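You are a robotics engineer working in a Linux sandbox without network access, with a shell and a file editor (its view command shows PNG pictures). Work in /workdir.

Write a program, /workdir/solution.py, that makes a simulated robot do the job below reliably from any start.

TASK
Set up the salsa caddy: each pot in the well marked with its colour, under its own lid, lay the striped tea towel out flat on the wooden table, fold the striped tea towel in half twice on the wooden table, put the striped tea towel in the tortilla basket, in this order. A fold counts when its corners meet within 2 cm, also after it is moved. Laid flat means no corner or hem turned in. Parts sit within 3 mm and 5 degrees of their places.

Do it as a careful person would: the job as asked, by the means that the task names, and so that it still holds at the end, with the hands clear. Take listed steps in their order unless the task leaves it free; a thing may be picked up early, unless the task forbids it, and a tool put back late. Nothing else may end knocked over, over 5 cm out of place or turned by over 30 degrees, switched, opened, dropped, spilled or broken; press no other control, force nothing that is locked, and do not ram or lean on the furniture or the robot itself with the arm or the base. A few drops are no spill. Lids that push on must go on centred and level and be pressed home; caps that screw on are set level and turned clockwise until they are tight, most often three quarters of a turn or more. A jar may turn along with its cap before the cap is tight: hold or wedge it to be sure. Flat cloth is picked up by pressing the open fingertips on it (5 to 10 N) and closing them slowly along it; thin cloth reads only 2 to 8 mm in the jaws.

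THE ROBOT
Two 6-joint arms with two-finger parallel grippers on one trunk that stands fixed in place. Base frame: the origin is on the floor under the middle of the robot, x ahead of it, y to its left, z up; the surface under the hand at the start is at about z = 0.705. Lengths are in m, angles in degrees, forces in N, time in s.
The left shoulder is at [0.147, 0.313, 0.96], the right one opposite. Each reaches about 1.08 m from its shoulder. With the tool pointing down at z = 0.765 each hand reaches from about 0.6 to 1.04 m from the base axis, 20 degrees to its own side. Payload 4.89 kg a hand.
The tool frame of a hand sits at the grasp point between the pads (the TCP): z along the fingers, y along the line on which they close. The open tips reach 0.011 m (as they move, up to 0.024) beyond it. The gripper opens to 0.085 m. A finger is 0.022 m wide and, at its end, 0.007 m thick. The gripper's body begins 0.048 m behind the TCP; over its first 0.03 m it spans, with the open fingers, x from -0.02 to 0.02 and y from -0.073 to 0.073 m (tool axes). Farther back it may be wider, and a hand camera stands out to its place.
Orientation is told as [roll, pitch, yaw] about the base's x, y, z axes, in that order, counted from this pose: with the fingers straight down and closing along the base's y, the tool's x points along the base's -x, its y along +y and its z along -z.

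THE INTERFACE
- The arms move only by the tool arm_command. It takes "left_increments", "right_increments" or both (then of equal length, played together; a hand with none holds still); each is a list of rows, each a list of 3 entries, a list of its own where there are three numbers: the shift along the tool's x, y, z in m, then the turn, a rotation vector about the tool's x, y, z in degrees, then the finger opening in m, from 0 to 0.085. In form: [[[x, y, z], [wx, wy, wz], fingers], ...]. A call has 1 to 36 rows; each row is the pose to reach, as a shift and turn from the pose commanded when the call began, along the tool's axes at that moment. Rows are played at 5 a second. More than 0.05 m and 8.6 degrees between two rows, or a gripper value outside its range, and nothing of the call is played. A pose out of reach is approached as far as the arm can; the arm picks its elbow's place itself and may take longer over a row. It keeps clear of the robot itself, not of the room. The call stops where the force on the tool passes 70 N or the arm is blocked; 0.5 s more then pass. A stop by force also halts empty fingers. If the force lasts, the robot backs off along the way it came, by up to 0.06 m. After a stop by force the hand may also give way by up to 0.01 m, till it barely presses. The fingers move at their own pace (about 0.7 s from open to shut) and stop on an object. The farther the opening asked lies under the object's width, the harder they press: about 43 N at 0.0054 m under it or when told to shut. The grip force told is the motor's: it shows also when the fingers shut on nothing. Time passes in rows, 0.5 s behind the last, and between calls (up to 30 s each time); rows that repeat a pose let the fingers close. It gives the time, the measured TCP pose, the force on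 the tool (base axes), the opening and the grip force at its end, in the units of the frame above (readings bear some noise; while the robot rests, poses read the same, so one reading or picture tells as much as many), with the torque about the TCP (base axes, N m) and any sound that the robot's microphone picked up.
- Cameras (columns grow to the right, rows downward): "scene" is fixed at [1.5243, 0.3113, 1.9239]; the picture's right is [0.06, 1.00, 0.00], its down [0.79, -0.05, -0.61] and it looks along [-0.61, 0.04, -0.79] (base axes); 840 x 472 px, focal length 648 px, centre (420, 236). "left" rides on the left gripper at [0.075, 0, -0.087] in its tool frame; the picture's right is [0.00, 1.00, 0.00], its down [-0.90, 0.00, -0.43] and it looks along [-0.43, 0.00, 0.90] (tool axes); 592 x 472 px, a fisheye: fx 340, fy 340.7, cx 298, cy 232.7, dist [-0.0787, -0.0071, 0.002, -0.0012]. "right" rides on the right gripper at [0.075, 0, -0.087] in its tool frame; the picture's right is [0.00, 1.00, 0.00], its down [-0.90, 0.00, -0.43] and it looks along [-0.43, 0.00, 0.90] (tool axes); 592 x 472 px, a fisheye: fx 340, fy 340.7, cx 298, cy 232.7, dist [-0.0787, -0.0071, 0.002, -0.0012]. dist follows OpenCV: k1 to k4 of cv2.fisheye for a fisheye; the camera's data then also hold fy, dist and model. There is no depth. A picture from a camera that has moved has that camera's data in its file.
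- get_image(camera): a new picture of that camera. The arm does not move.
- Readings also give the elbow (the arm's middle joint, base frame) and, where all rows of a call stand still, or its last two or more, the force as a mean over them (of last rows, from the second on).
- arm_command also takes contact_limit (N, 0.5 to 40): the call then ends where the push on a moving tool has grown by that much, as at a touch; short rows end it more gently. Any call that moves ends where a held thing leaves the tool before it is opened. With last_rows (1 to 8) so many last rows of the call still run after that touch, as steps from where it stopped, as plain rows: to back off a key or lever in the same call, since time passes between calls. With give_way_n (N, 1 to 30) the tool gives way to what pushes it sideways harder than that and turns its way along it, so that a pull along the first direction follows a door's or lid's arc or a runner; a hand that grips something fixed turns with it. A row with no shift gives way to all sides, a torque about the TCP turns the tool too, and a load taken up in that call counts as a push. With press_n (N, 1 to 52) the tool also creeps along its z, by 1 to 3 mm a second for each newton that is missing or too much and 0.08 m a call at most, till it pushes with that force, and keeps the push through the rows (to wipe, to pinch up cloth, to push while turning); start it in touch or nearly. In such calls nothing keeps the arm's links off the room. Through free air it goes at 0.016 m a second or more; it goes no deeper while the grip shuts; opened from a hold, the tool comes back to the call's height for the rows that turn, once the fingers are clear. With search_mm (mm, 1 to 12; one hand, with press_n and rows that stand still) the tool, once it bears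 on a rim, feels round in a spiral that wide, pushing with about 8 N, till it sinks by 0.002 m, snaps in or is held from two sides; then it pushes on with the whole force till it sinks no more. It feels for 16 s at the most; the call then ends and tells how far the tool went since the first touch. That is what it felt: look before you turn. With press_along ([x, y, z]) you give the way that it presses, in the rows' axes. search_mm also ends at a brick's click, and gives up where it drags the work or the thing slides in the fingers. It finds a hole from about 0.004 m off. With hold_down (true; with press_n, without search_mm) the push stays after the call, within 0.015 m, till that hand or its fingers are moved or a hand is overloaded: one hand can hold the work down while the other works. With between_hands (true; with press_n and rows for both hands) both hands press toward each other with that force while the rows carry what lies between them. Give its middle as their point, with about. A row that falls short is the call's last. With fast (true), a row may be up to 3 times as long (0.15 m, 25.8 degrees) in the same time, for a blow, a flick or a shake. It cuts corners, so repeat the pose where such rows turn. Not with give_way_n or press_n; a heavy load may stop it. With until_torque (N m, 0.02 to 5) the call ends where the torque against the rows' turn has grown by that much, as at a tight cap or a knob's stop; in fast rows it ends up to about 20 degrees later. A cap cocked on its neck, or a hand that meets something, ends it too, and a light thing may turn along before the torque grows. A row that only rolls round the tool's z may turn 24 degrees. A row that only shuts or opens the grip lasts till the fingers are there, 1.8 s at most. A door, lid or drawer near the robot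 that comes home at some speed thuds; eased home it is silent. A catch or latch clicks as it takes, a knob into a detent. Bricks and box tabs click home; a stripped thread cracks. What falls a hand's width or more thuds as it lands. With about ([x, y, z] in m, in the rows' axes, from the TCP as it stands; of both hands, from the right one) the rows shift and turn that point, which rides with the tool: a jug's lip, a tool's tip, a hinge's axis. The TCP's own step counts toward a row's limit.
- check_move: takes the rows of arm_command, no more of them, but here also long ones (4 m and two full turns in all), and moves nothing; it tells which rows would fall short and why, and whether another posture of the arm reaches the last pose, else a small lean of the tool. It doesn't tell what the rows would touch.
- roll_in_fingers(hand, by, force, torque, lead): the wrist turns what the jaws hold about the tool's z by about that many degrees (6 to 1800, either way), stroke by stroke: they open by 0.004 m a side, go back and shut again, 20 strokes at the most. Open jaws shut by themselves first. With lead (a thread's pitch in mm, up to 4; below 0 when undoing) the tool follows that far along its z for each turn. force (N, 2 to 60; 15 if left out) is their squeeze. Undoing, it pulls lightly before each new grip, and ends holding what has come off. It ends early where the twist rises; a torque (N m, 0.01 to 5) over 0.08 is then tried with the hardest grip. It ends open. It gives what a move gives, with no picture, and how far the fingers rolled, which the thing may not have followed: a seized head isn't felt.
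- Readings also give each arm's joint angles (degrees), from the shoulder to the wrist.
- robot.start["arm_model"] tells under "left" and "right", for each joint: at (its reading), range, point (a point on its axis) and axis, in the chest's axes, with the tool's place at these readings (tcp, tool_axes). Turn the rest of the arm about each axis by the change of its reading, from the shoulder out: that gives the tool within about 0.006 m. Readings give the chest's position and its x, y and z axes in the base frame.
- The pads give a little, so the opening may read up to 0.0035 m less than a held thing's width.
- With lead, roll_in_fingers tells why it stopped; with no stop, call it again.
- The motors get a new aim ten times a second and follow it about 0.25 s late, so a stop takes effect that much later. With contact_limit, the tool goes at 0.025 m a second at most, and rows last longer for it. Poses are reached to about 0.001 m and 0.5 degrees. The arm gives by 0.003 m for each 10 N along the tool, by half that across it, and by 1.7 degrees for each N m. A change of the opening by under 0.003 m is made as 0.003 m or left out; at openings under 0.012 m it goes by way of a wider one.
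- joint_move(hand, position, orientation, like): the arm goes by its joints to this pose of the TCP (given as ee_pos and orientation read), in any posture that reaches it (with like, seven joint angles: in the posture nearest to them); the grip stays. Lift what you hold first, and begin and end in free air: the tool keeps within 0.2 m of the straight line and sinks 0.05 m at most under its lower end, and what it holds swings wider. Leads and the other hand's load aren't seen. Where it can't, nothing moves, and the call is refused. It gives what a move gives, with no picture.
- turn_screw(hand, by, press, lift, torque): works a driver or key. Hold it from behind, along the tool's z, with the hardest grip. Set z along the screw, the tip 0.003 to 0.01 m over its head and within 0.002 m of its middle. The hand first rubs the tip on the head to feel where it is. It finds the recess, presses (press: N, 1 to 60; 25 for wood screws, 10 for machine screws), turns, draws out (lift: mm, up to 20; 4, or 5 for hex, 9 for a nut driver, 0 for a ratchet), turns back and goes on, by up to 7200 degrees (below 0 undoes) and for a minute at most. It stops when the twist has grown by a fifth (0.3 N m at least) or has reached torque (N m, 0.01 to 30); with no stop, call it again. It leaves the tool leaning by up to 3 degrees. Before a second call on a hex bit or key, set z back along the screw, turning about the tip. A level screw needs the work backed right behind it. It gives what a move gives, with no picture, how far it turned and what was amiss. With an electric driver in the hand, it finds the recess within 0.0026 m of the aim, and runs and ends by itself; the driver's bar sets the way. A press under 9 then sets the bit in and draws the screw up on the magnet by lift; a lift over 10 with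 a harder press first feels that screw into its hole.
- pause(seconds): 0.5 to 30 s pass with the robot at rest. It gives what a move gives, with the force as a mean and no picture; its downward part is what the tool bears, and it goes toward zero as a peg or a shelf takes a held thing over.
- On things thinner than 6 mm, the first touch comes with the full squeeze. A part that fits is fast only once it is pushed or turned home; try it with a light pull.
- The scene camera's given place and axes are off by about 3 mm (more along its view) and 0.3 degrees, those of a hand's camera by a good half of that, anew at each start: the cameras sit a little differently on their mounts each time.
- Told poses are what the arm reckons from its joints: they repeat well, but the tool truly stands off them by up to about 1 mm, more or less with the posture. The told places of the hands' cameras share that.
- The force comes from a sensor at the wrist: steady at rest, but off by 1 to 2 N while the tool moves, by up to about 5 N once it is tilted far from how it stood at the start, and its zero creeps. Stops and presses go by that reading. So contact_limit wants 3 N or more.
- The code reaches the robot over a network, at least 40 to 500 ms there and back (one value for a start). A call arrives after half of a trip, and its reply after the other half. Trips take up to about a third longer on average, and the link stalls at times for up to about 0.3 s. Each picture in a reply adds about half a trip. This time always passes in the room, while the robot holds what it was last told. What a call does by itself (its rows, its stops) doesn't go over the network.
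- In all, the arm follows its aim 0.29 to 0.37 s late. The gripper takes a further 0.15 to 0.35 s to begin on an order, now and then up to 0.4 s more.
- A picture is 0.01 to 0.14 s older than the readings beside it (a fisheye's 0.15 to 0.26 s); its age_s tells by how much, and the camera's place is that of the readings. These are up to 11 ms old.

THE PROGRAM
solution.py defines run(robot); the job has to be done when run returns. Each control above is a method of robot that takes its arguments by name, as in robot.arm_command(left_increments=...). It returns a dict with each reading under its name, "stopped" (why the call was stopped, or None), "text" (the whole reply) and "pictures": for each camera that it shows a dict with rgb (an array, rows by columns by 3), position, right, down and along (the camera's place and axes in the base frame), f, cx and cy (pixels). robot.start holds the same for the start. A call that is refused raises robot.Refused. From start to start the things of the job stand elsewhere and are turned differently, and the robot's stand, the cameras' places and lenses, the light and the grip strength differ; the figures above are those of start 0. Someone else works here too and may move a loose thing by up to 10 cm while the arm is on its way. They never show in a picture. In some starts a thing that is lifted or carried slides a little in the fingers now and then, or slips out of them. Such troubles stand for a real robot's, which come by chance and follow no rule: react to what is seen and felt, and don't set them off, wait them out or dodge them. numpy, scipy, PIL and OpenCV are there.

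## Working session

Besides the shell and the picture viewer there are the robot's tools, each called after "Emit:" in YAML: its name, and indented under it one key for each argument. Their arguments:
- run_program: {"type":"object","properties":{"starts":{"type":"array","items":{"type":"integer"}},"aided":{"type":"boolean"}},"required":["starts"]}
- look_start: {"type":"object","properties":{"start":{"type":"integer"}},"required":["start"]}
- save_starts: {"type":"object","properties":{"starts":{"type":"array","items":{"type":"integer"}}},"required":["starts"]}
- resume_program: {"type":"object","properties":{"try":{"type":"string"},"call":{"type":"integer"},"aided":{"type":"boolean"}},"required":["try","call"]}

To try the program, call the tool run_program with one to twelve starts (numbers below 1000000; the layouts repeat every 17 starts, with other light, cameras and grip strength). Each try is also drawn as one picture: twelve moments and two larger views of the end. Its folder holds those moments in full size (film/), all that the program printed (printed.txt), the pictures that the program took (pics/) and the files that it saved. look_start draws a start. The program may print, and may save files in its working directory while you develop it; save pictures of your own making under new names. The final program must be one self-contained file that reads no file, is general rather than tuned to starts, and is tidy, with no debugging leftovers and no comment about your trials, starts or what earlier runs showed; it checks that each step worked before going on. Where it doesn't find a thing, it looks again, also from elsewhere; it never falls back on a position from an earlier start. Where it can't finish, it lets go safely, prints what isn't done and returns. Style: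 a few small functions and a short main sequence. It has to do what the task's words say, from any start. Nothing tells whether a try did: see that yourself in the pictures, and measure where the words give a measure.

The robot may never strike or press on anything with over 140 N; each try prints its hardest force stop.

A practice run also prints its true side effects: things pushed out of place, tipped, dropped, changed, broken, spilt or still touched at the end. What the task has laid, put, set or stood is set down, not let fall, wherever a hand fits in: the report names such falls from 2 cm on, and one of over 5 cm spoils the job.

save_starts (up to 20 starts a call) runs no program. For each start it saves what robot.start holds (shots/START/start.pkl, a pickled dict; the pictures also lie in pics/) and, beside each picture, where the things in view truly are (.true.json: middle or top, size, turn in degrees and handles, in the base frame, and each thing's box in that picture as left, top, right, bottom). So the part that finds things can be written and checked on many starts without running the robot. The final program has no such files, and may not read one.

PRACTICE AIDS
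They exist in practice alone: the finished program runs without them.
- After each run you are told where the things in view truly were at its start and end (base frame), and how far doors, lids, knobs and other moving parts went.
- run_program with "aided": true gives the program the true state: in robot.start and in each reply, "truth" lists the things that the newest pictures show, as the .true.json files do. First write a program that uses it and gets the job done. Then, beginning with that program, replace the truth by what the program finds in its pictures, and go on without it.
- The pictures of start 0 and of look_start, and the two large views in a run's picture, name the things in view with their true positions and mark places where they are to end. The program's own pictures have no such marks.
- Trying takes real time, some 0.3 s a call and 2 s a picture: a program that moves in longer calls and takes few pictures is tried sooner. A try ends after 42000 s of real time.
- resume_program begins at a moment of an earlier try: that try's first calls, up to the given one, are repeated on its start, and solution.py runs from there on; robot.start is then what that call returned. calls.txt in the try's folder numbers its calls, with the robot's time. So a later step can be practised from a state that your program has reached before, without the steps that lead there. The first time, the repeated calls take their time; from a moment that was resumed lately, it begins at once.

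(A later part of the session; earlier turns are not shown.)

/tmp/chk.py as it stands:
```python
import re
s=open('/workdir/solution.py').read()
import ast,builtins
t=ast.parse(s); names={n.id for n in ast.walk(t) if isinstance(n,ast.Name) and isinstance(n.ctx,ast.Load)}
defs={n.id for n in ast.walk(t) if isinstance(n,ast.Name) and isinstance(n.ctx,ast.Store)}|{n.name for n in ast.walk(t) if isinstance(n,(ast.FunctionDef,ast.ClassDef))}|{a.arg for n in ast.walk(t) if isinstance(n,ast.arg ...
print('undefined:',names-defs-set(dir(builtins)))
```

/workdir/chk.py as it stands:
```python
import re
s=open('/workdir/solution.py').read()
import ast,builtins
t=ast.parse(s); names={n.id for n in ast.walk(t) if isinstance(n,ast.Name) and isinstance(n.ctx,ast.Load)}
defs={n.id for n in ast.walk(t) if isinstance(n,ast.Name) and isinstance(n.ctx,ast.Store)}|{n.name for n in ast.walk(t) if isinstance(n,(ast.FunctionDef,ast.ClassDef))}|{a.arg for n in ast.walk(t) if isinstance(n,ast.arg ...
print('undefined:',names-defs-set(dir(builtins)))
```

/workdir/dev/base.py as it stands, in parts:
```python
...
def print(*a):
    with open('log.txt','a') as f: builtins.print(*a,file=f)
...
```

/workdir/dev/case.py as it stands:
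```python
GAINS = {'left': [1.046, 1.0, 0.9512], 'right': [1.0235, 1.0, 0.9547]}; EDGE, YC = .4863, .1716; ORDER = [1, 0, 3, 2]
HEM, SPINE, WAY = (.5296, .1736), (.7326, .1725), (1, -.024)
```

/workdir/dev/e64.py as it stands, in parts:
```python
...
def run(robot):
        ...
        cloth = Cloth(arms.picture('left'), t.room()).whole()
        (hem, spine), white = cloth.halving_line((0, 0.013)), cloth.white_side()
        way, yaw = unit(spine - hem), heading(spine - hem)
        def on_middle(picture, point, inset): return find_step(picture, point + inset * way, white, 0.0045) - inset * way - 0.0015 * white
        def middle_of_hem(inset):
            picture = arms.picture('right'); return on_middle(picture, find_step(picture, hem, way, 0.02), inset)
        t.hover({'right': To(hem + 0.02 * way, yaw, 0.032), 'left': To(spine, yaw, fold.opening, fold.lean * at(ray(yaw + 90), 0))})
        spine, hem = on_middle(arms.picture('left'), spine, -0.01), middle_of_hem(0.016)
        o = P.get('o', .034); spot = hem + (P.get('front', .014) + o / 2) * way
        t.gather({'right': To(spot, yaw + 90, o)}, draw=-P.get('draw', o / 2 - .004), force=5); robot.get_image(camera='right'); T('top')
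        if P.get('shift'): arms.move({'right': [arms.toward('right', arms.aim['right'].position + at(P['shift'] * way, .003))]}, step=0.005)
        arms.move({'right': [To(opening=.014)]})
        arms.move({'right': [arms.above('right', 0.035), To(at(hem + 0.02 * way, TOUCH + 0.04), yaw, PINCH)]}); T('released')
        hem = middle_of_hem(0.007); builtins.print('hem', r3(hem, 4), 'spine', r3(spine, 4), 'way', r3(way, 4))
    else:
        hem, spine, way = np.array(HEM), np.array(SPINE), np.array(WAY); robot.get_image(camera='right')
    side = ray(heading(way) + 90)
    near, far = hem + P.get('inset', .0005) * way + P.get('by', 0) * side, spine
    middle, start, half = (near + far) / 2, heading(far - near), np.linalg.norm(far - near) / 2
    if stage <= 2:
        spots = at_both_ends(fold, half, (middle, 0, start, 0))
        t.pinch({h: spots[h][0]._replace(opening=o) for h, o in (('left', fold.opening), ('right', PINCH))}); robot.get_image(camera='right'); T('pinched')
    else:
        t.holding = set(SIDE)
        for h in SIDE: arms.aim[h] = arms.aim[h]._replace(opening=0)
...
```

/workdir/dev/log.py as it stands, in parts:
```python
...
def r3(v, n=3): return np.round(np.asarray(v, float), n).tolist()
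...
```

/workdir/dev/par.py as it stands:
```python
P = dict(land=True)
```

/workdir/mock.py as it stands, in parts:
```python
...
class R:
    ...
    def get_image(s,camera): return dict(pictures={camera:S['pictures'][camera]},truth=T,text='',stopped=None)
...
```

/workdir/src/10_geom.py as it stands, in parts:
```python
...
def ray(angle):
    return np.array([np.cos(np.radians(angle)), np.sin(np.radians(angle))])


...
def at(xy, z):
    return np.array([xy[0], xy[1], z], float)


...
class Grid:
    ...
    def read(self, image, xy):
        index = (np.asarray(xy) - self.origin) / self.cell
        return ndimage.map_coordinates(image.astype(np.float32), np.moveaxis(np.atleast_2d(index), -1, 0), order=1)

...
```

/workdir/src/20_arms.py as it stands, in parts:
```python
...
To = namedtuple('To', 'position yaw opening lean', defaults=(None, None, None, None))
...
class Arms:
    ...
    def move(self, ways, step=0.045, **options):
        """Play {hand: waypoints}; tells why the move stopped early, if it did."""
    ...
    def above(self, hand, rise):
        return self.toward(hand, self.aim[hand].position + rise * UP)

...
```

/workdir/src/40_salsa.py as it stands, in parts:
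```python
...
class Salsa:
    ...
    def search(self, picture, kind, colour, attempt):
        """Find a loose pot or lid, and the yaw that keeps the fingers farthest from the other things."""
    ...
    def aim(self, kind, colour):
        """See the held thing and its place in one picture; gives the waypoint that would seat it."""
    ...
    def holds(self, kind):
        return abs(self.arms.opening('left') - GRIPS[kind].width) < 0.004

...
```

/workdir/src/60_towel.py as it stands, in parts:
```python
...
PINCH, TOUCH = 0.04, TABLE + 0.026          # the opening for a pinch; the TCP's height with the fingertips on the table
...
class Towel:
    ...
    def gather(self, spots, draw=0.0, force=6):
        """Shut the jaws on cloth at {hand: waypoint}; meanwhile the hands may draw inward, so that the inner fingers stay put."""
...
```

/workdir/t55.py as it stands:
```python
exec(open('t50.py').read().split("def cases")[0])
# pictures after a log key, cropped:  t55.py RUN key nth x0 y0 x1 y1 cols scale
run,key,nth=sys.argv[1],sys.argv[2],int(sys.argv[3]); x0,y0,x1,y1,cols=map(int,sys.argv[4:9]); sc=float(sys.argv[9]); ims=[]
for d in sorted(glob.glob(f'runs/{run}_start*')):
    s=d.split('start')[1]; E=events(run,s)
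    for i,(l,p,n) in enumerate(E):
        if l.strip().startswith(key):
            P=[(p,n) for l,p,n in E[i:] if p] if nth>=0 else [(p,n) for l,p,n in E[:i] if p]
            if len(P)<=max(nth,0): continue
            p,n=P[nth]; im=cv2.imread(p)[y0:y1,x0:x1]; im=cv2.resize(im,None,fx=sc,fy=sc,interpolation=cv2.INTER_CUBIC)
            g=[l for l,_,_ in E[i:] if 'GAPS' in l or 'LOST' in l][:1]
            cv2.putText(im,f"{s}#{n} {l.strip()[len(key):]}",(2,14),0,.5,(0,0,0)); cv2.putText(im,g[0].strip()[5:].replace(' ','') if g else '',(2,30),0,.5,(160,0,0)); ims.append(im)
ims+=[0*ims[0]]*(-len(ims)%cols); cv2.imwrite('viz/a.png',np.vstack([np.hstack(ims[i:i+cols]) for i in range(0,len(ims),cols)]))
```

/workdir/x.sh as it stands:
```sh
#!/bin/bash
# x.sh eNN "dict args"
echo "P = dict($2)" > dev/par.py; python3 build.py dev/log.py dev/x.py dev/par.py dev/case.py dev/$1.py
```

View /workdir/viz/a.png

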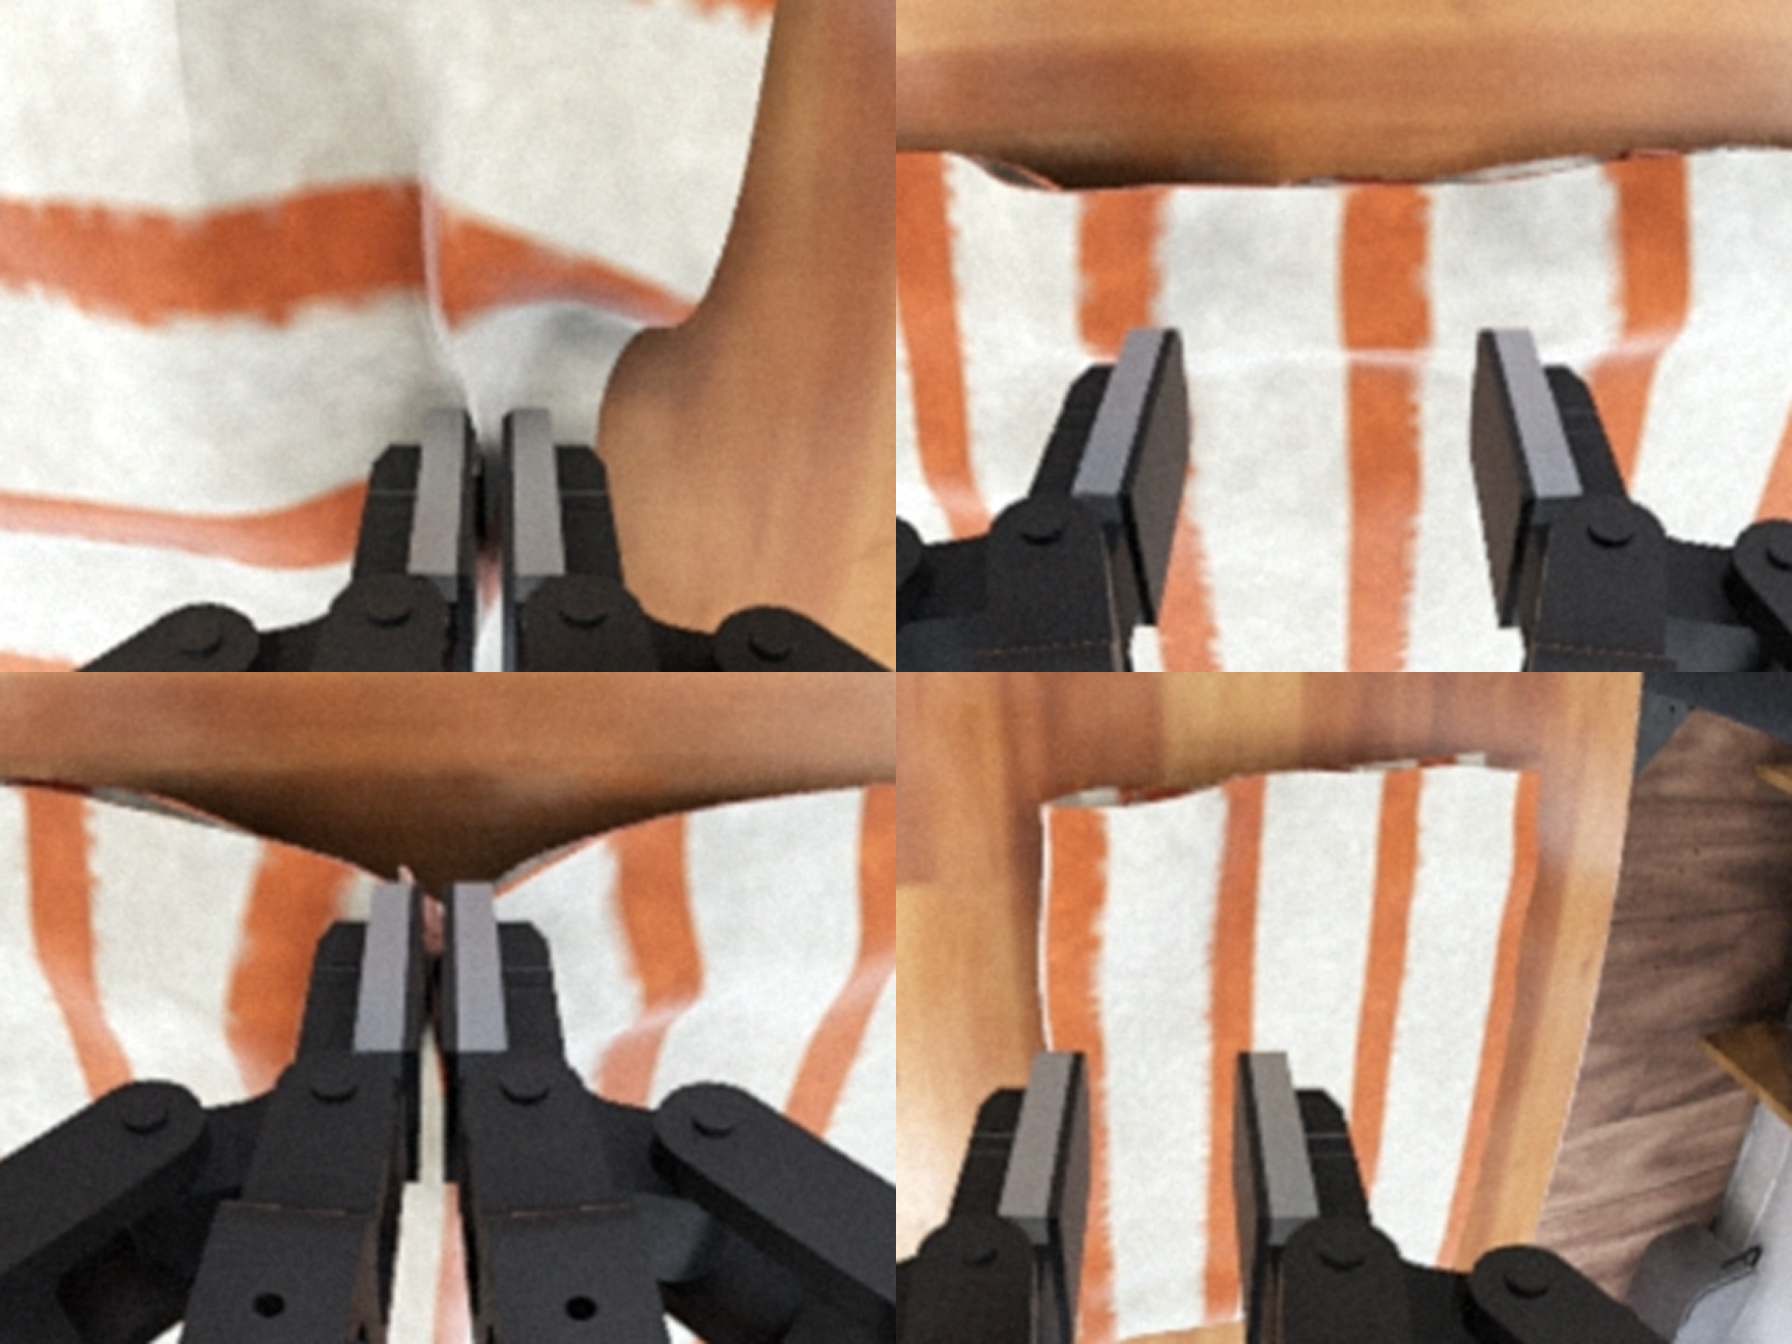

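```bash
cd /workdir && python3 - <<'E'
s=open('dev/e64.py').read()
a=s.index("        o = P.get('o'"); b=s.index("    else:\n        hem, spine, way =")
new='''        side = ray(yaw + 90); off = P.get('cells', 3) * .0131; top = hem; back = P.get('back', .05)
        t.gather({'right': To(hem + 0.02 * way + off * side, yaw, .032)}, draw=-.010, force=5); T('top')
        off -= .0145
        arms.move({'right': [arms.above('right', 0.008), To(at(hem + back * way + off * side, TOUCH + 0.012))]}, step=0.005); T('back')
        hem = middle_of_hem(0.007); builtins.print('top', r3(top, 4), 'hem', r3(hem, 4), 'spine', r3(spine, 4), 'way', r3(way, 4))
        rest = hem + (back - .001) * way + off * side
        arms.move({'right': [To(at(rest, TOUCH + rise)) for rise in (0.012, 0.005)]}, step=0.005)
        arms.move({'right': [To(), To()]}, press_n=5)
        p = arms.aim['right'].position; sm = P.get('smooth', .04)
        arms.move({'right': [To(p + at((o - .003) / 2 * side, 0), opening=o) for o in (0.01, (sm + .01) / 2, sm, sm)]}, press_n=5)
        arms.move({'right': [arms.above('right', 0.035)]}); robot.get_image(camera='right'); T('smoothed')
'''
open('dev/e65.py','w').write(s[:a]+new+s[b:])
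E
./x.sh e65 "land=True" && python3 chk.py
```

```text
undefined: set()
```

Emit:
resume_program:
  try: "089_start139"
  call: 167
  aided: true

```text
start 139: the program ran to its end; ended at 394 s after 29 calls; force stops 0; side effects: none; picture: runs/092_start139/film.png
truly, at the start (base frame, m): salsa pot middle [0.844, 0.578, 0.738], turned -93.0 degrees; salsa lid middle [0.744, 0.497, 0.728], turned -93.0 degrees; salsa pot middle [0.824, 0.488, 0.738], turned 5.0 degrees; salsa lid middle [0.769, 0.674, 0.728], turned -80.0 degrees; salsa pot middle [0.849, 0.664, 0.738], turned -93.0 degrees; salsa lid middle [0.729, 0.573, 0.728], turned 91.0 degrees; striped tea towel middle [0.715, 0.18, 0.733], its own corners [[0.696, 0.145, 0.706], [0.665, 0.281, 0.706], [0.729, 0.262, 0.711], [0.722, 0.032, 0.706]], 22% lying open; wooden table top [0.836, -0.087, 0.705], turned 0.0 degrees; tortilla basket top [0.944, 0.252, 0.709], turned -80.0 degrees; salsa caddy middle [0.617, 0.57, 0.717], turned -90.0 degrees; teal gym shorts middle [0.62, -0.233, 0.74], its own corners (two of the hem, then the upper outer ends) [[0.669, -0.244, 0.706], [0.664, -0.127, 0.706], [0.553, -0.114, 0.71], [0.53, -0.262, 0.707]], the middle of its top edge [0.599, -0.156, 0.706], 18% lying open; salsa pot board middle [0.797, 0.581, 0.709], turned -93.0 degrees; coffee mill crank middle [0.84, -0.287, 0.903], turned to 0.0 degrees (shut 0.0, open 360.0); coffee mill drawer middle [0.818, -0.22, 0.737], slid to 0.0 (shut 0.0, open 0.075); coffee mill middle [0.84, -0.22, 0.788], turned -90.0 degrees
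truly, at the end (base frame, m): salsa pot middle [0.625, 0.641, 0.741], turned -3.0 degrees; salsa lid middle [0.625, 0.641, 0.773], turned -3.0 degrees; salsa pot middle [0.625, 0.571, 0.741], turned 65.0 degrees; salsa lid middle [0.625, 0.571, 0.773], turned 11.0 degrees; salsa pot middle [0.625, 0.501, 0.741], turned -138.0 degrees; salsa lid middle [0.626, 0.501, 0.773], turned -179.0 degrees; striped tea towel middle [0.587, 0.174, 0.712], its own corners [[0.452, 0.248, 0.715], [0.54, 0.037, 0.706], [0.531, 0.041, 0.709], [0.463, 0.155, 0.702]], 31% lying open; wooden table top [0.836, -0.087, 0.705], turned 0.0 degrees; tortilla basket top [0.976, 0.253, 0.709], turned -90.0 degrees; teal gym shorts middle [0.62, -0.233, 0.74], its own corners (two of the hem, then the upper outer ends) [[0.669, -0.244, 0.706], [0.663, -0.126, 0.706], [0.553, -0.114, 0.71], [0.53, -0.262, 0.707]], the middle of its top edge [0.599, -0.156, 0.706], 18% lying open; coffee mill drawer middle [0.818, -0.22, 0.737], slid to 0.0 (shut 0.0, open 0.075); coffee mill middle [0.84, -0.22, 0.788], turned -90.0 degrees; tortilla basket middle [0.976, 0.253, 0.725], turned -90.0 degrees; coffee pad middle [0.95, -0.125, 0.723], turned 0.0 degrees; coffee pad middle [0.95, -0.125, 0.711], turned 0.0 degrees; coffee mill crank middle [0.84, -0.287, 0.903], turned to 0.0 degrees (shut 0.0, open 360.0)
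truly, parts that move: coffee mill crank turns from 0 (shut) to 360 (open) degrees: 0 at the start, 0 to 0 on the way, 0 at the end; coffee mill drawer slides from 0 (shut) to 75 (open) mm: 0 at the start, 0 to 0 on the way, 0 at the end
#9 top w 0.0004 0.0479 side [-182,-182,116,96] along [11,13,-41,-48] drop [21,24,26,23]
#10 back w 0.0004 0.0479 side [-183,-183,116,95] along [-21,-19,-74,-81] drop [32,34,36,33]
top [0.5276, 0.1738] hem [0.5276, 0.1698] spine [0.7314, 0.1727] way [0.9998, -0.0198]
#16 smoothed w 0.0403 0.0479 side [-198,-198,105,84] along [-1,1,-78,-84] drop [55,58,60,57]
#23 pinched w 0.0029 0.0032 side [-135,-142,152,137] along [2,6,12,1] drop [52,52,56,53]
#24 beyond w 0.0029 0.0032 side [-2,3,29,14] along [6,156,137,1] drop [163,253,246,166]
#29 landed w 0.0194 0.0202 side [145,232,221,154] along [-3,208,115,1] drop [162,153,166,159]
gap 0.22879248239398076
```

```bash
cd /workdir && cat > crop.py <<'E'
import cv2,numpy as np,sys,glob
d=sorted(glob.glob(f'runs/{sys.argv[1]}_start*'))[0]; n=int(sys.argv[2]); fs=sorted(glob.glob(d+'/pics/*right.png'))[-n:]
ims=[cv2.resize(cv2.imread(f)[120:420,70:530],None,fx=1.4,fy=1.4,interpolation=cv2.INTER_CUBIC) for f in fs]
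c=2 if n<=4 else 3; ims+=[0*ims[0]]*(-len(ims)%c); cv2.imwrite('viz/a.png',np.vstack([np.hstack(ims[i:i+c]) for i in range(0,len(ims),c)]))
E
python3 crop.py 092 4
```

```text
(no output)
```

View /workdir/viz/a.png

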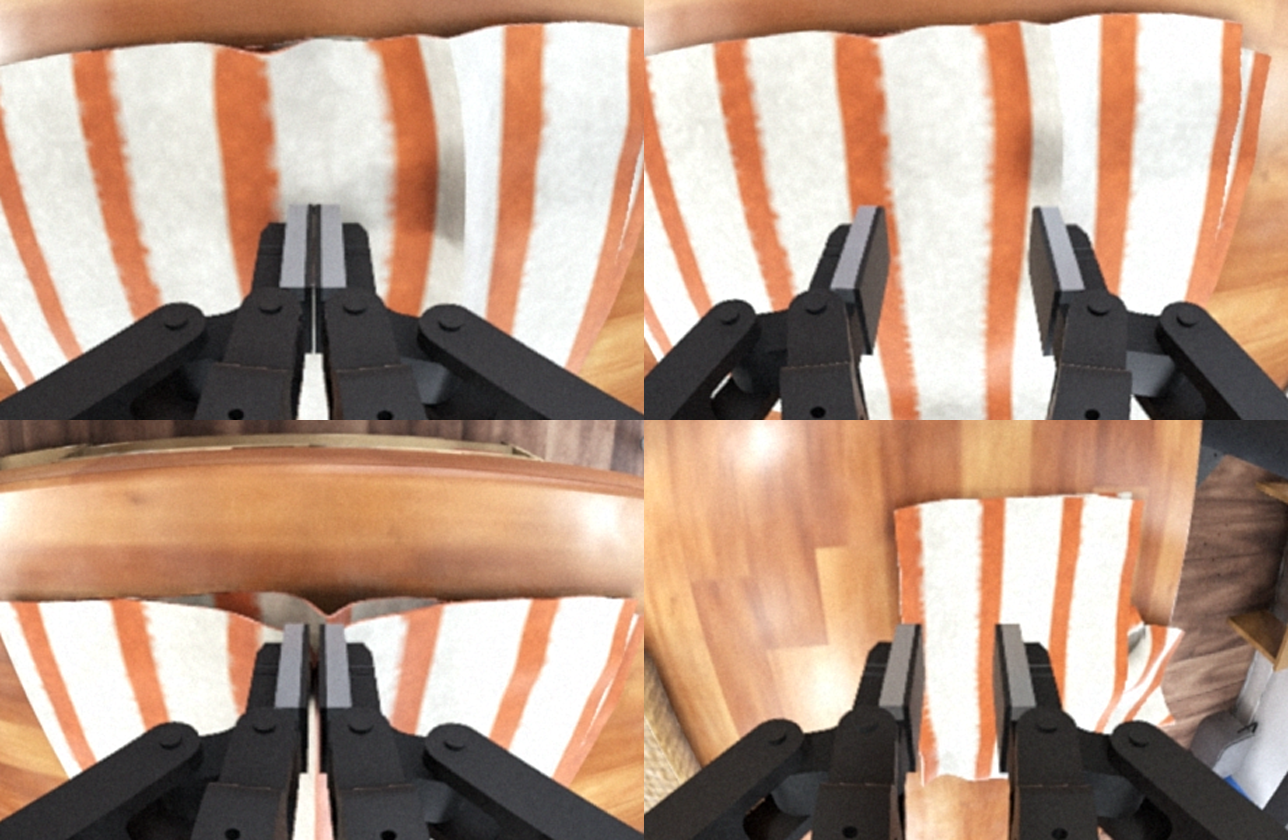

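```bash
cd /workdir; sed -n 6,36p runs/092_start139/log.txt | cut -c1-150
```

```text
   STEP 0.0005 0.77
#4 PIC right
   STEP 0.001 0.76
   STEP 0.0035 0.73
#5 t=349/17 r [0.5463,0.2118,0.7704] o=[0.0,-0.1,-0.7] F=[-0.5,-0.4,0.0] w=0.032 g=0.0  
#6 t=352/30 r [0.5467,0.2117,0.7307] o=[-0.1,-0.1,-0.7] F=[-0.7,-1.0,2.4] w=0.032 g=0.2 {'contact_limit': 4} stopped in row 10 (right hand): the force
#7 t=353/41 r [0.5467,0.2117,0.7305] o=[0.0,-0.1,-0.7] F=[-0.9,-1.1,4.7] w=0.0324 g=0.1 {'press_n': 5} 
#8 t=354/54 r [0.5465,0.2023,0.7316] o=[-0.2,-0.2,-0.6] F=[-0.7,1.3,4.1] w=0.0101 g=1.0 {'press_n': 5} 
   TOWEL [[0.529,0.02,0.709],[0.526,0.02,0.711],[0.515,0.304,0.708],[0.525,0.324,0.706]] open 0.5 top 0.721
#9 t=356/68 r [0.5464,0.2015,0.7319] o=[-0.3,-0.2,-0.6] F=[-0.3,0.0,1.2] w=0.0004 g=0.4  
   TOWEL [[0.529,0.02,0.708],[0.527,0.02,0.711],[0.515,0.304,0.709],[0.525,0.323,0.706]] open 0.5 top 0.723
#10 t=359/80 r [0.5784,0.1968,0.742] o=[-0.3,-0.1,-0.6] F=[-0.4,-0.4,0.3] w=0.0004 g=0.1  
   TOWEL [[0.529,0.02,0.708],[0.527,0.02,0.71],[0.515,0.304,0.709],[0.525,0.324,0.706]] open 0.5 top 0.723
#11 PIC right
   STEP 0.0 0.68
   STEP 0.0055 0.74
#12 t=360/89 r [0.577,0.1927,0.7345] o=[-0.3,-0.2,-0.6] F=[-0.2,0.0,0.0] w=0.0004 g=0.1  
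#13 t=362/99 r [0.5769,0.193,0.731] o=[-0.2,-0.2,-0.6] F=[-0.1,-0.1,0.8] w=0.0004 g=0.1 {'press_n': 5} 
#14 t=363/113 r [0.5776,0.2113,0.7304] o=[0.2,0.3,-0.6] F=[-0.4,-0.7,0.4] w=0.0403 g=0.0 {'press_n': 5} 
   TOWEL [[0.529,0.019,0.708],[0.527,0.019,0.711],[0.518,0.313,0.709],[0.529,0.332,0.706]] open 0.51 top 0.721
#15 t=364/119 r [0.5777,0.2108,0.7657] o=[0.3,0.2,-0.6] F=[-0.6,-0.4,0.5] w=0.0403 g=0.0  
#16 PIC right
#17 t=366/126 l [0.7316,0.1713,0.7717] o=[0.1,12.0,0.4] F=[-0.5,-0.4,-0.1] w=0.0479 g=0.0  
#17 t=366/126 r [0.5285,0.1703,0.7717] o=[-0.1,0.1,0.5] F=[-0.1,-0.1,0.5] w=0.0403 g=0.1  
#18 t=369/140 l [0.7318,0.1712,0.7295] o=[0.0,11.9,0.4] F=[-1.5,0.1,0.8] w=0.0479 g=0.1 {'contact_limit': 4} stopped in row 10 (left hand): the force 
#18 t=369/140 r [0.5278,0.1704,0.7299] o=[-0.1,0.1,0.5] F=[-0.7,-0.2,1.6] w=0.0403 g=0.2 {'contact_limit': 4} stopped in row 10 (left hand): the force
#19 t=371/155 l [0.7315,0.171,0.7289] o=[-0.2,11.7,0.3] F=[-1.6,0.0,9.1] w=0.0482 g=2.3 {'press_n': 6} 
#19 t=371/155 r [0.5278,0.1704,0.7296] o=[-0.1,0.0,0.4] F=[-0.8,-0.7,4.1] w=0.0407 g=0.6 {'press_n': 6} 
#20 t=374/197 l [0.7319,0.1707,0.7321] o=[-0.3,11.9,0.1] F=[-0.6,-1.6,5.9] w=0.0119 g=1.6 {'press_n': 6} 
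#20 t=374/197 r [0.5284,0.1701,0.7313] o=[0.0,-0.1,0.4] F=[-0.6,-1.1,5.4] w=0.0115 g=1.2 {'press_n': 6} 
   TOWEL [[0.534,0.025,0.709],[0.529,0.031,0.71],[0.525,0.313,0.708],[0.534,0.328,0.706]] open 0.47 top 0.729
```

```bash
cd /workdir && sed -i "s/draw=-.010, force=5/draw=P.get('draw', 0), force=5/" dev/e65.py && python3 - <<'E'
s=open('/workdir/dev/e65.py').read()
s=s.replace("        off -= .0145\n","        off -= .0165\n        if not t.holds('right'): return\n")
open('/workdir/dev/e65.py','w').write(s)
E
./x.sh e65 "land=True" && python3 chk.py
```

```text
undefined: set()
```

Emit:
resume_program:
  try: "089_start139"
  call: 167
  aided: true

```text
start 139: the program ran to its end; ended at 394 s after 29 calls; force stops 0; side effects: none; picture: runs/093_start139/film.png
truly, at the start (base frame, m): salsa pot middle [0.844, 0.578, 0.738], turned -93.0 degrees; salsa lid middle [0.744, 0.497, 0.728], turned -93.0 degrees; salsa pot middle [0.824, 0.488, 0.738], turned 5.0 degrees; salsa lid middle [0.769, 0.674, 0.728], turned -80.0 degrees; salsa pot middle [0.849, 0.664, 0.738], turned -93.0 degrees; salsa lid middle [0.729, 0.573, 0.728], turned 91.0 degrees; striped tea towel middle [0.715, 0.18, 0.733], its own corners [[0.696, 0.145, 0.706], [0.665, 0.281, 0.706], [0.729, 0.262, 0.711], [0.722, 0.032, 0.706]], 22% lying open; wooden table top [0.836, -0.087, 0.705], turned 0.0 degrees; tortilla basket top [0.944, 0.252, 0.709], turned -80.0 degrees; salsa caddy middle [0.617, 0.57, 0.717], turned -90.0 degrees; teal gym shorts middle [0.62, -0.233, 0.74], its own corners (two of the hem, then the upper outer ends) [[0.669, -0.244, 0.706], [0.664, -0.127, 0.706], [0.553, -0.114, 0.71], [0.53, -0.262, 0.707]], the middle of its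 top edge [0.599, -0.156, 0.706], 18% lying open; salsa pot board middle [0.797, 0.581, 0.709], turned -93.0 degrees; coffee mill crank middle [0.84, -0.287, 0.903], turned to 0.0 degrees (shut 0.0, open 360.0); coffee mill drawer middle [0.818, -0.22, 0.737], slid to 0.0 (shut 0.0, open 0.075); coffee mill middle [0.84, -0.22, 0.788], turned -90.0 degrees
truly, at the end (base frame, m): salsa pot middle [0.625, 0.641, 0.741], turned -3.0 degrees; salsa lid middle [0.625, 0.641, 0.773], turned -3.0 degrees; salsa pot middle [0.625, 0.571, 0.741], turned 65.0 degrees; salsa lid middle [0.625, 0.571, 0.773], turned 11.0 degrees; salsa pot middle [0.625, 0.501, 0.741], turned -138.0 degrees; salsa lid middle [0.626, 0.501, 0.773], turned -179.0 degrees; striped tea towel middle [0.605, 0.144, 0.709], its own corners [[0.532, 0.043, 0.706], [0.521, 0.054, 0.706], [0.547, 0.031, 0.711], [0.531, 0.038, 0.707]], 26% lying open; wooden table top [0.836, -0.087, 0.705], turned 0.0 degrees; tortilla basket top [0.976, 0.253, 0.709], turned -90.0 degrees; teal gym shorts middle [0.62, -0.233, 0.74], its own corners (two of the hem, then the upper outer ends) [[0.669, -0.244, 0.706], [0.663, -0.126, 0.706], [0.553, -0.114, 0.71], [0.53, -0.262, 0.707]], the middle of its top edge [0.599, -0.156, 0.706], 18% lying open; coffee mill drawer middle [0.818, -0.22, 0.737], slid to 0.0 (shut 0.0, open 0.075); coffee mill middle [0.84, -0.22, 0.788], turned -90.0 degrees; tortilla basket middle [0.976, 0.253, 0.725], turned -90.0 degrees; coffee pad middle [0.95, -0.125, 0.723], turned 0.0 degrees; coffee pad middle [0.95, -0.125, 0.711], turned 0.0 degrees; coffee mill crank middle [0.84, -0.287, 0.903], turned to 0.0 degrees (shut 0.0, open 360.0)
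truly, parts that move: coffee mill crank turns from 0 (shut) to 360 (open) degrees: 0 at the start, 0 to 0 on the way, 0 at the end; coffee mill drawer slides from 0 (shut) to 75 (open) mm: 0 at the start, 0 to 0 on the way, 0 at the end
#9 top w 0.0072 0.0479 side [-190,-189,109,81] along [20,23,-44,-54] drop [21,23,26,23]
#10 back w 0.0022 0.0479 side [-178,-179,123,88] along [-27,-22,-70,-79] drop [32,33,36,24]
top [0.5276, 0.1738] hem [0.5291, 0.1747] spine [0.7314, 0.1727] way [0.9998, -0.0198]
#16 smoothed w 0.0403 0.0479 side [-199,-199,99,67] along [0,6,-78,-86] drop [57,59,62,58]
#23 pinched w 0.0022 0.0043 side [-134,-135,136,104] along [-2,0,-3,-19] drop [51,52,55,51]
#24 beyond w 0.0022 0.0043 side [-1,1,8,9] along [13,0,0,-7] drop [181,173,172,158]
#29 landed w 0.0202 0.0202 side [163,152,153,137] along [13,2,-3,-10] drop [162,162,161,157]
gap 0.035071355833500385
```

```bash
cd /workdir && python3 crop.py 093 4
```

```text
(no output)
```

View /workdir/viz/a.png

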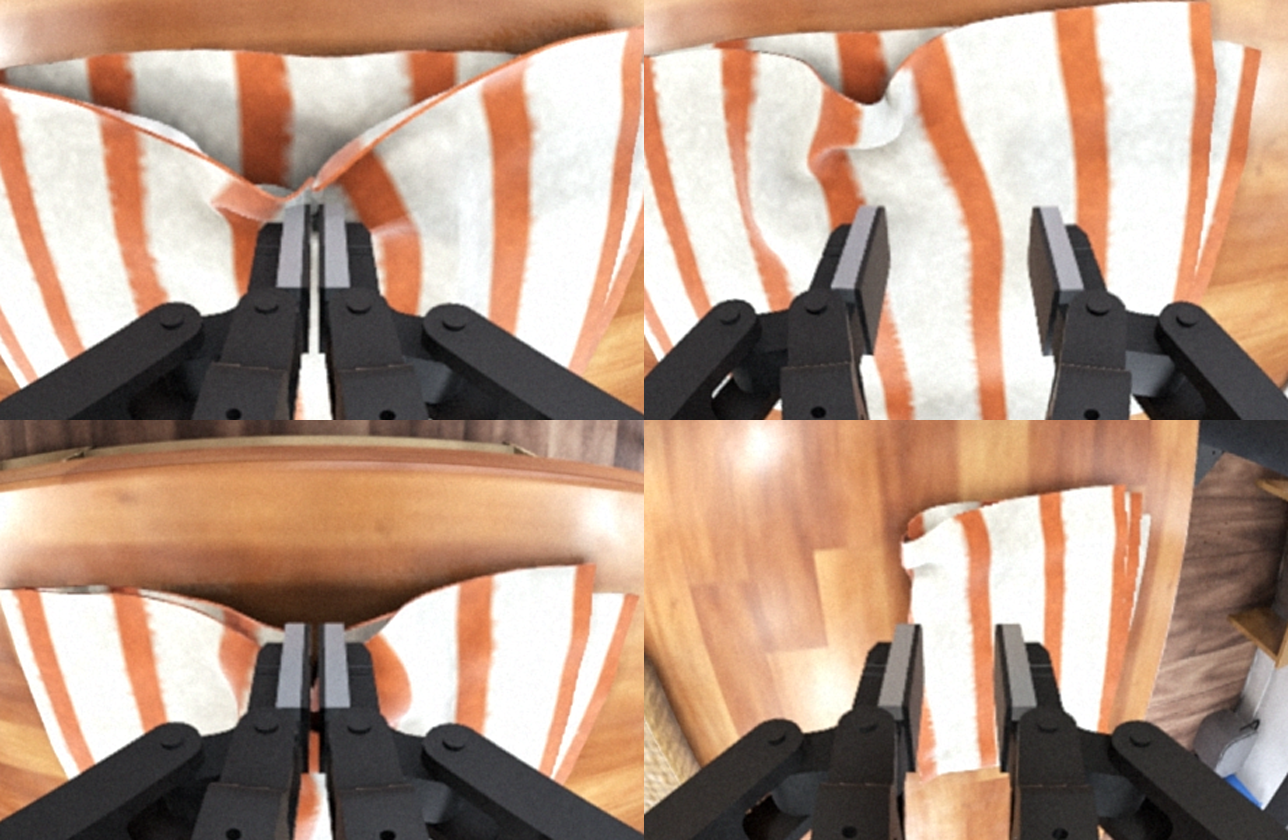

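```bash
cd /workdir; cat > t57.py <<'E'
import sys,glob,re,json,numpy as np
def C(l): return np.array(json.loads(re.search(r'(\[\[.*\]\])',l)[1]))
def P(l): return np.array(json.loads(re.search(r' [lr] (\[.*?\])',l)[1]))
I=lambda v: str(np.rint(1000*np.asarray(v)).astype(int).tolist()).replace(' ','')
for run in sys.argv[1:]:
  for d in sorted(glob.glob(f'runs/{run}_start*')):
    try: L=open(d+'/log.txt').read().split('\n')
    except: continue
    last=None; hand={}; st=0; flat=None
    for i,l in enumerate(L):
        if 'TOWEL' in l: last=C(l)
        m=re.match(r'#(\d+) t=\S+ ([lr]) ',l)
        if m: n=int(m[1]); hand[m[2]]=P(l)
        if l.startswith('LOOK'): flat=last
        if l.startswith('GRIP 1'):
            c=flat; st=1; seq=[]; g=l.split()[2:]
            pairs=[]
            for a,b in ((0,1),(2,3)):
                t,b=(a,b) if c[a,1]>c[b,1] else (b,a); pairs.append((c[t,0],t,b))
            pairs.sort(); (_,tn,bn),(_,tf,bf)=pairs
            u=(c[tf]+c[bf]-c[tn]-c[bn])[:2]; u/=np.linalg.norm(u); v=np.array([-u[1],u[0]])
            h=(hand['l']-hand['r'])[:2]; h/=np.linalg.norm(h); hv=np.array([-h[1],h[0]])
            mn,mf=(c[tn]+c[bn])[:2]/2,(c[tf]+c[bf])[:2]/2
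            out=f"{d[5:8]}:{d.split('start')[1]:>3}#{n} o{tn}{bn}{tf}{bf} skew{I([(c[tn]-c[bn])[:2]@u,(c[tf]-c[bf])[:2]@u])} off{I([(hand['r'][:2]-mn)@v,(hand['l'][:2]-mf)@v])} in{I([(hand['r'][:2]-mn)@u,(mf-hand['l'][:2])@u])} w{g[0][4:]},{g[1][4:]} lift{I([(last[tn]-last[bn])[:2]@h,(last[tf]-last[bf])[:2]@h])}"
        elif st==1 and 'TOWEL' in l and last[:,2].max()<.7:
            out+=f" hang y{I([(last[tn]-last[bn])[1],(last[tf]-last[bf])[1]])} z{I([(last[tn]-last[bn])[2],(last[tf]-last[bf])[2]])} x{I([(last[tn]-last[bn])[0],(last[tf]-last[bf])[0]])}"; st=2
        if st and l.startswith('FOLDED 1'):
            print(out,f"end y{I([(last[tn]-last[bn])[1],(last[tf]-last[bf])[1]])} x{I([(last[tn]-last[bn])[0],(last[tf]-last[bf])[0]])}"); st=0
E
python3 t57.py 089 080
```

```text
089:138#203 o2310 skew[-3,2] off[-3,-2] in[14,15] w29,25 lift[-1,0] hang y[-6,-4] z[0,4] x[-8,-7] end y[-5,-7] x[1,2]
089:138#390 o1023 skew[9,4] off[2,1] in[10,21] w29,29 lift[9,2] hang y[12,3] z[13,2] x[-18,-3] end y[1,-6] x[21,2]
089:139#159 o1023 skew[-11,5] off[0,3] in[10,18] w29,29 lift[-1,4] hang y[-4,1] z[-1,0] x[-5,-5] end y[0,1] x[-3,0]
089:139#249 o3201 skew[6,-2] off[2,-1] in[14,20] w29,29 lift[4,1] hang y[5,1] z[-3,0] x[0,-19] end y[9,3] x[-7,1]
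089:139#362 o1023 skew[-5,-4] off[2,0] in[13,14] w29,29 lift[-3,-3] hang y[-4,-3] z[3,2] x[-7,-10] end y[-1,-1] x[0,1]
089:140#209 o1023 skew[13,16] off[-5,-1] in[7,21] w24,27 lift[10,10] hang y[14,9] z[-2,3] x[-20,-6] end y[13,10] x[-8,1]
089:140#372 o2310 skew[-10,-12] off[-3,-3] in[14,15] w27,24 lift[1,4] hang y[-10,-6] z[-16,0] x[3,-8] end y[-3,0] x[-15,1]
089:142#203 o2310 skew[-6,-3] off[1,-3] in[11,15] w27,27 lift[-7,-6] hang y[-11,-8] z[0,-3] x[-3,-1] end y[-8,-8] x[0,-2]
089:143#432 o1023 skew[17,31] off[-1,-7] in[10,13] w28,28 lift[5,21] hang y[4,14] z[0,-9] x[-26,-1] end y[5,15] x[0,-5]
089:144#177 o1023 skew[-9,-1] off[2,2] in[14,19] w27,27 lift[-5,0] hang y[-3,-2] z[9,1] x[-4,-8] end y[1,0] x[-1,2]
089:144#356 o3201 skew[5,1] off[0,-1] in[21,16] w23,23 lift[4,0] hang y[3,-2] z[-1,-3] x[-2,0] end y[5,2] x[-4,0]
089:145#228 o1023 skew[9,9] off[-3,-3] in[15,16] w28,28 lift[6,8] hang y[4,7] z[1,0] x[-2,-3] end y[4,4] x[-1,2]
089:145#392 o1023 skew[8,4] off[-3,-3] in[11,21] w28,28 lift[7,5] hang y[8,6] z[1,-1] x[-1,-4] end y[8,7] x[-4,-1]
089:146#229 o1023 skew[-1,3] off[-3,0] in[12,18] w3,3 lift[-2,1] hang y[-2,-1] z[0,1] x[-3,-6] end y[0,0] x[-3,2]
089:147#193 o1023 skew[-12,-3] off[3,5] in[15,22] w28,28 lift[-7,0] hang y[5,5] z[-2,3] x[-2,-9] end y[-4,-3] x[8,1]
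089:148#216 o1023 skew[8,27] off[-2,-7] in[7,16] w29,29 lift[1,17] hang y[0,11] z[3,-7] x[-2,-4] end y[-1,6] x[2,-3]
089:149#219 o2310 skew[-8,-2] off[1,2] in[15,12] w29,29 lift[-4,-4] hang y[-7,-7] z[0,2] x[-1,-9] end y[-3,-6] x[0,2]
089:149#417 o2310 skew[-13,-11] off[-1,2] in[16,11] w29,29 lift[-8,-2] hang y[-11,-5] z[-4,3] x[-13,-26] end y[-5,-6] x[-1,2]
080: 86#130 o1023 skew[-2,-7] off[-6,0] in[11,26] w29,29 lift[4,3] hang y[6,7] z[-7,1] x[-9,-6] end y[6,6] x[-3,1]
080: 87#214 o2310 skew[-12,-25] off[-4,-1] in[13,11] w28,28 lift[-6,-11] hang y[-6,-13] z[-1,5] x[-17,-14] end y[-8,-11] x[-2,3]
080: 88#102 o1023 skew[7,11] off[-2,-1] in[9,24] w27,24 lift[4,3] hang y[13,5] z[3,1] x[2,-6] end y[3,1] x[0,0]
080: 89#119 o1023 skew[-2,-4] off[-4,-1] in[9,21] w27,27 lift[0,-1] hang y[0,-2] z[1,2] x[-6,-2] end y[5,1] x[-3,2]
080: 90#96 o1023 skew[-4,4] off[-1,-1] in[8,17] w29,29 lift[-2,3] hang y[-3,2] z[1,-1] x[-1,-6] end y[2,2] x[-2,0]
080: 92#82 o1023 skew[-7,1] off[-1,-2] in[9,25] w24,31 lift[-9,-1] hang y[3,1] z[1,-1] x[-2,-8] end y[3,1] x[-5,-1]
080: 93#80 o1023 skew[-7,1] off[3,2] in[14,19] w27,27 lift[-7,0] hang y[6,-1] z[5,2] x[-1,-4] end y[2,1] x[-2,2]
080: 94#96 o1023 skew[1,4] off[-3,-3] in[9,18] w29,25 lift[-3,3] hang y[-3,1] z[1,-3] x[-19,-12] end y[-3,-1] x[1,0]
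080: 94#261 o1023 skew[15,10] off[0,-4] in[9,25] w29,29 lift[7,5] hang y[6,5] z[6,1] x[-3,-6] end y[9,5] x[5,1]
080: 95#96 o1023 skew[-5,0] off[0,0] in[13,17] w29,29 lift[-2,4] hang y[-3,3] z[-1,-1] x[-7,-7] end y[-3,1] x[-1,-1]
080: 96#83 o1023 skew[4,9] off[2,2] in[17,11] w26,26 lift[3,9] hang y[1,9] z[2,-2] x[-1,-14] end y[0,2] x[0,-1]
080: 96#247 o1023 skew[9,10] off[2,2] in[14,16] w23,33 lift[10,9] hang y[11,5] z[3,-1] x[-2,-2] end y[8,6] x[-3,-1]
080: 97#147 o1023 skew[18,49] off[-1,-11] in[17,0] w29,25 lift[3,33] hang y[-2,20] z[1,-7] x[-1,0] end y[0,4] x[-1,-2]
```

```bash
cd /workdir && python3 t55.py 089 "GRIP 2" 0 150 170 450 440 6 1.05 && cp viz/a.png viz/b.png && python3 crop.py 090 6 && ls runs/090_start139/pics | tail -20 | grep png | tr '\n' ' '
```

```text
206_left.png 208_left.png 209_right.png 217_right.png 222_right.png 230_right.png 232_right.png 234_right.png 236_right.png 
```

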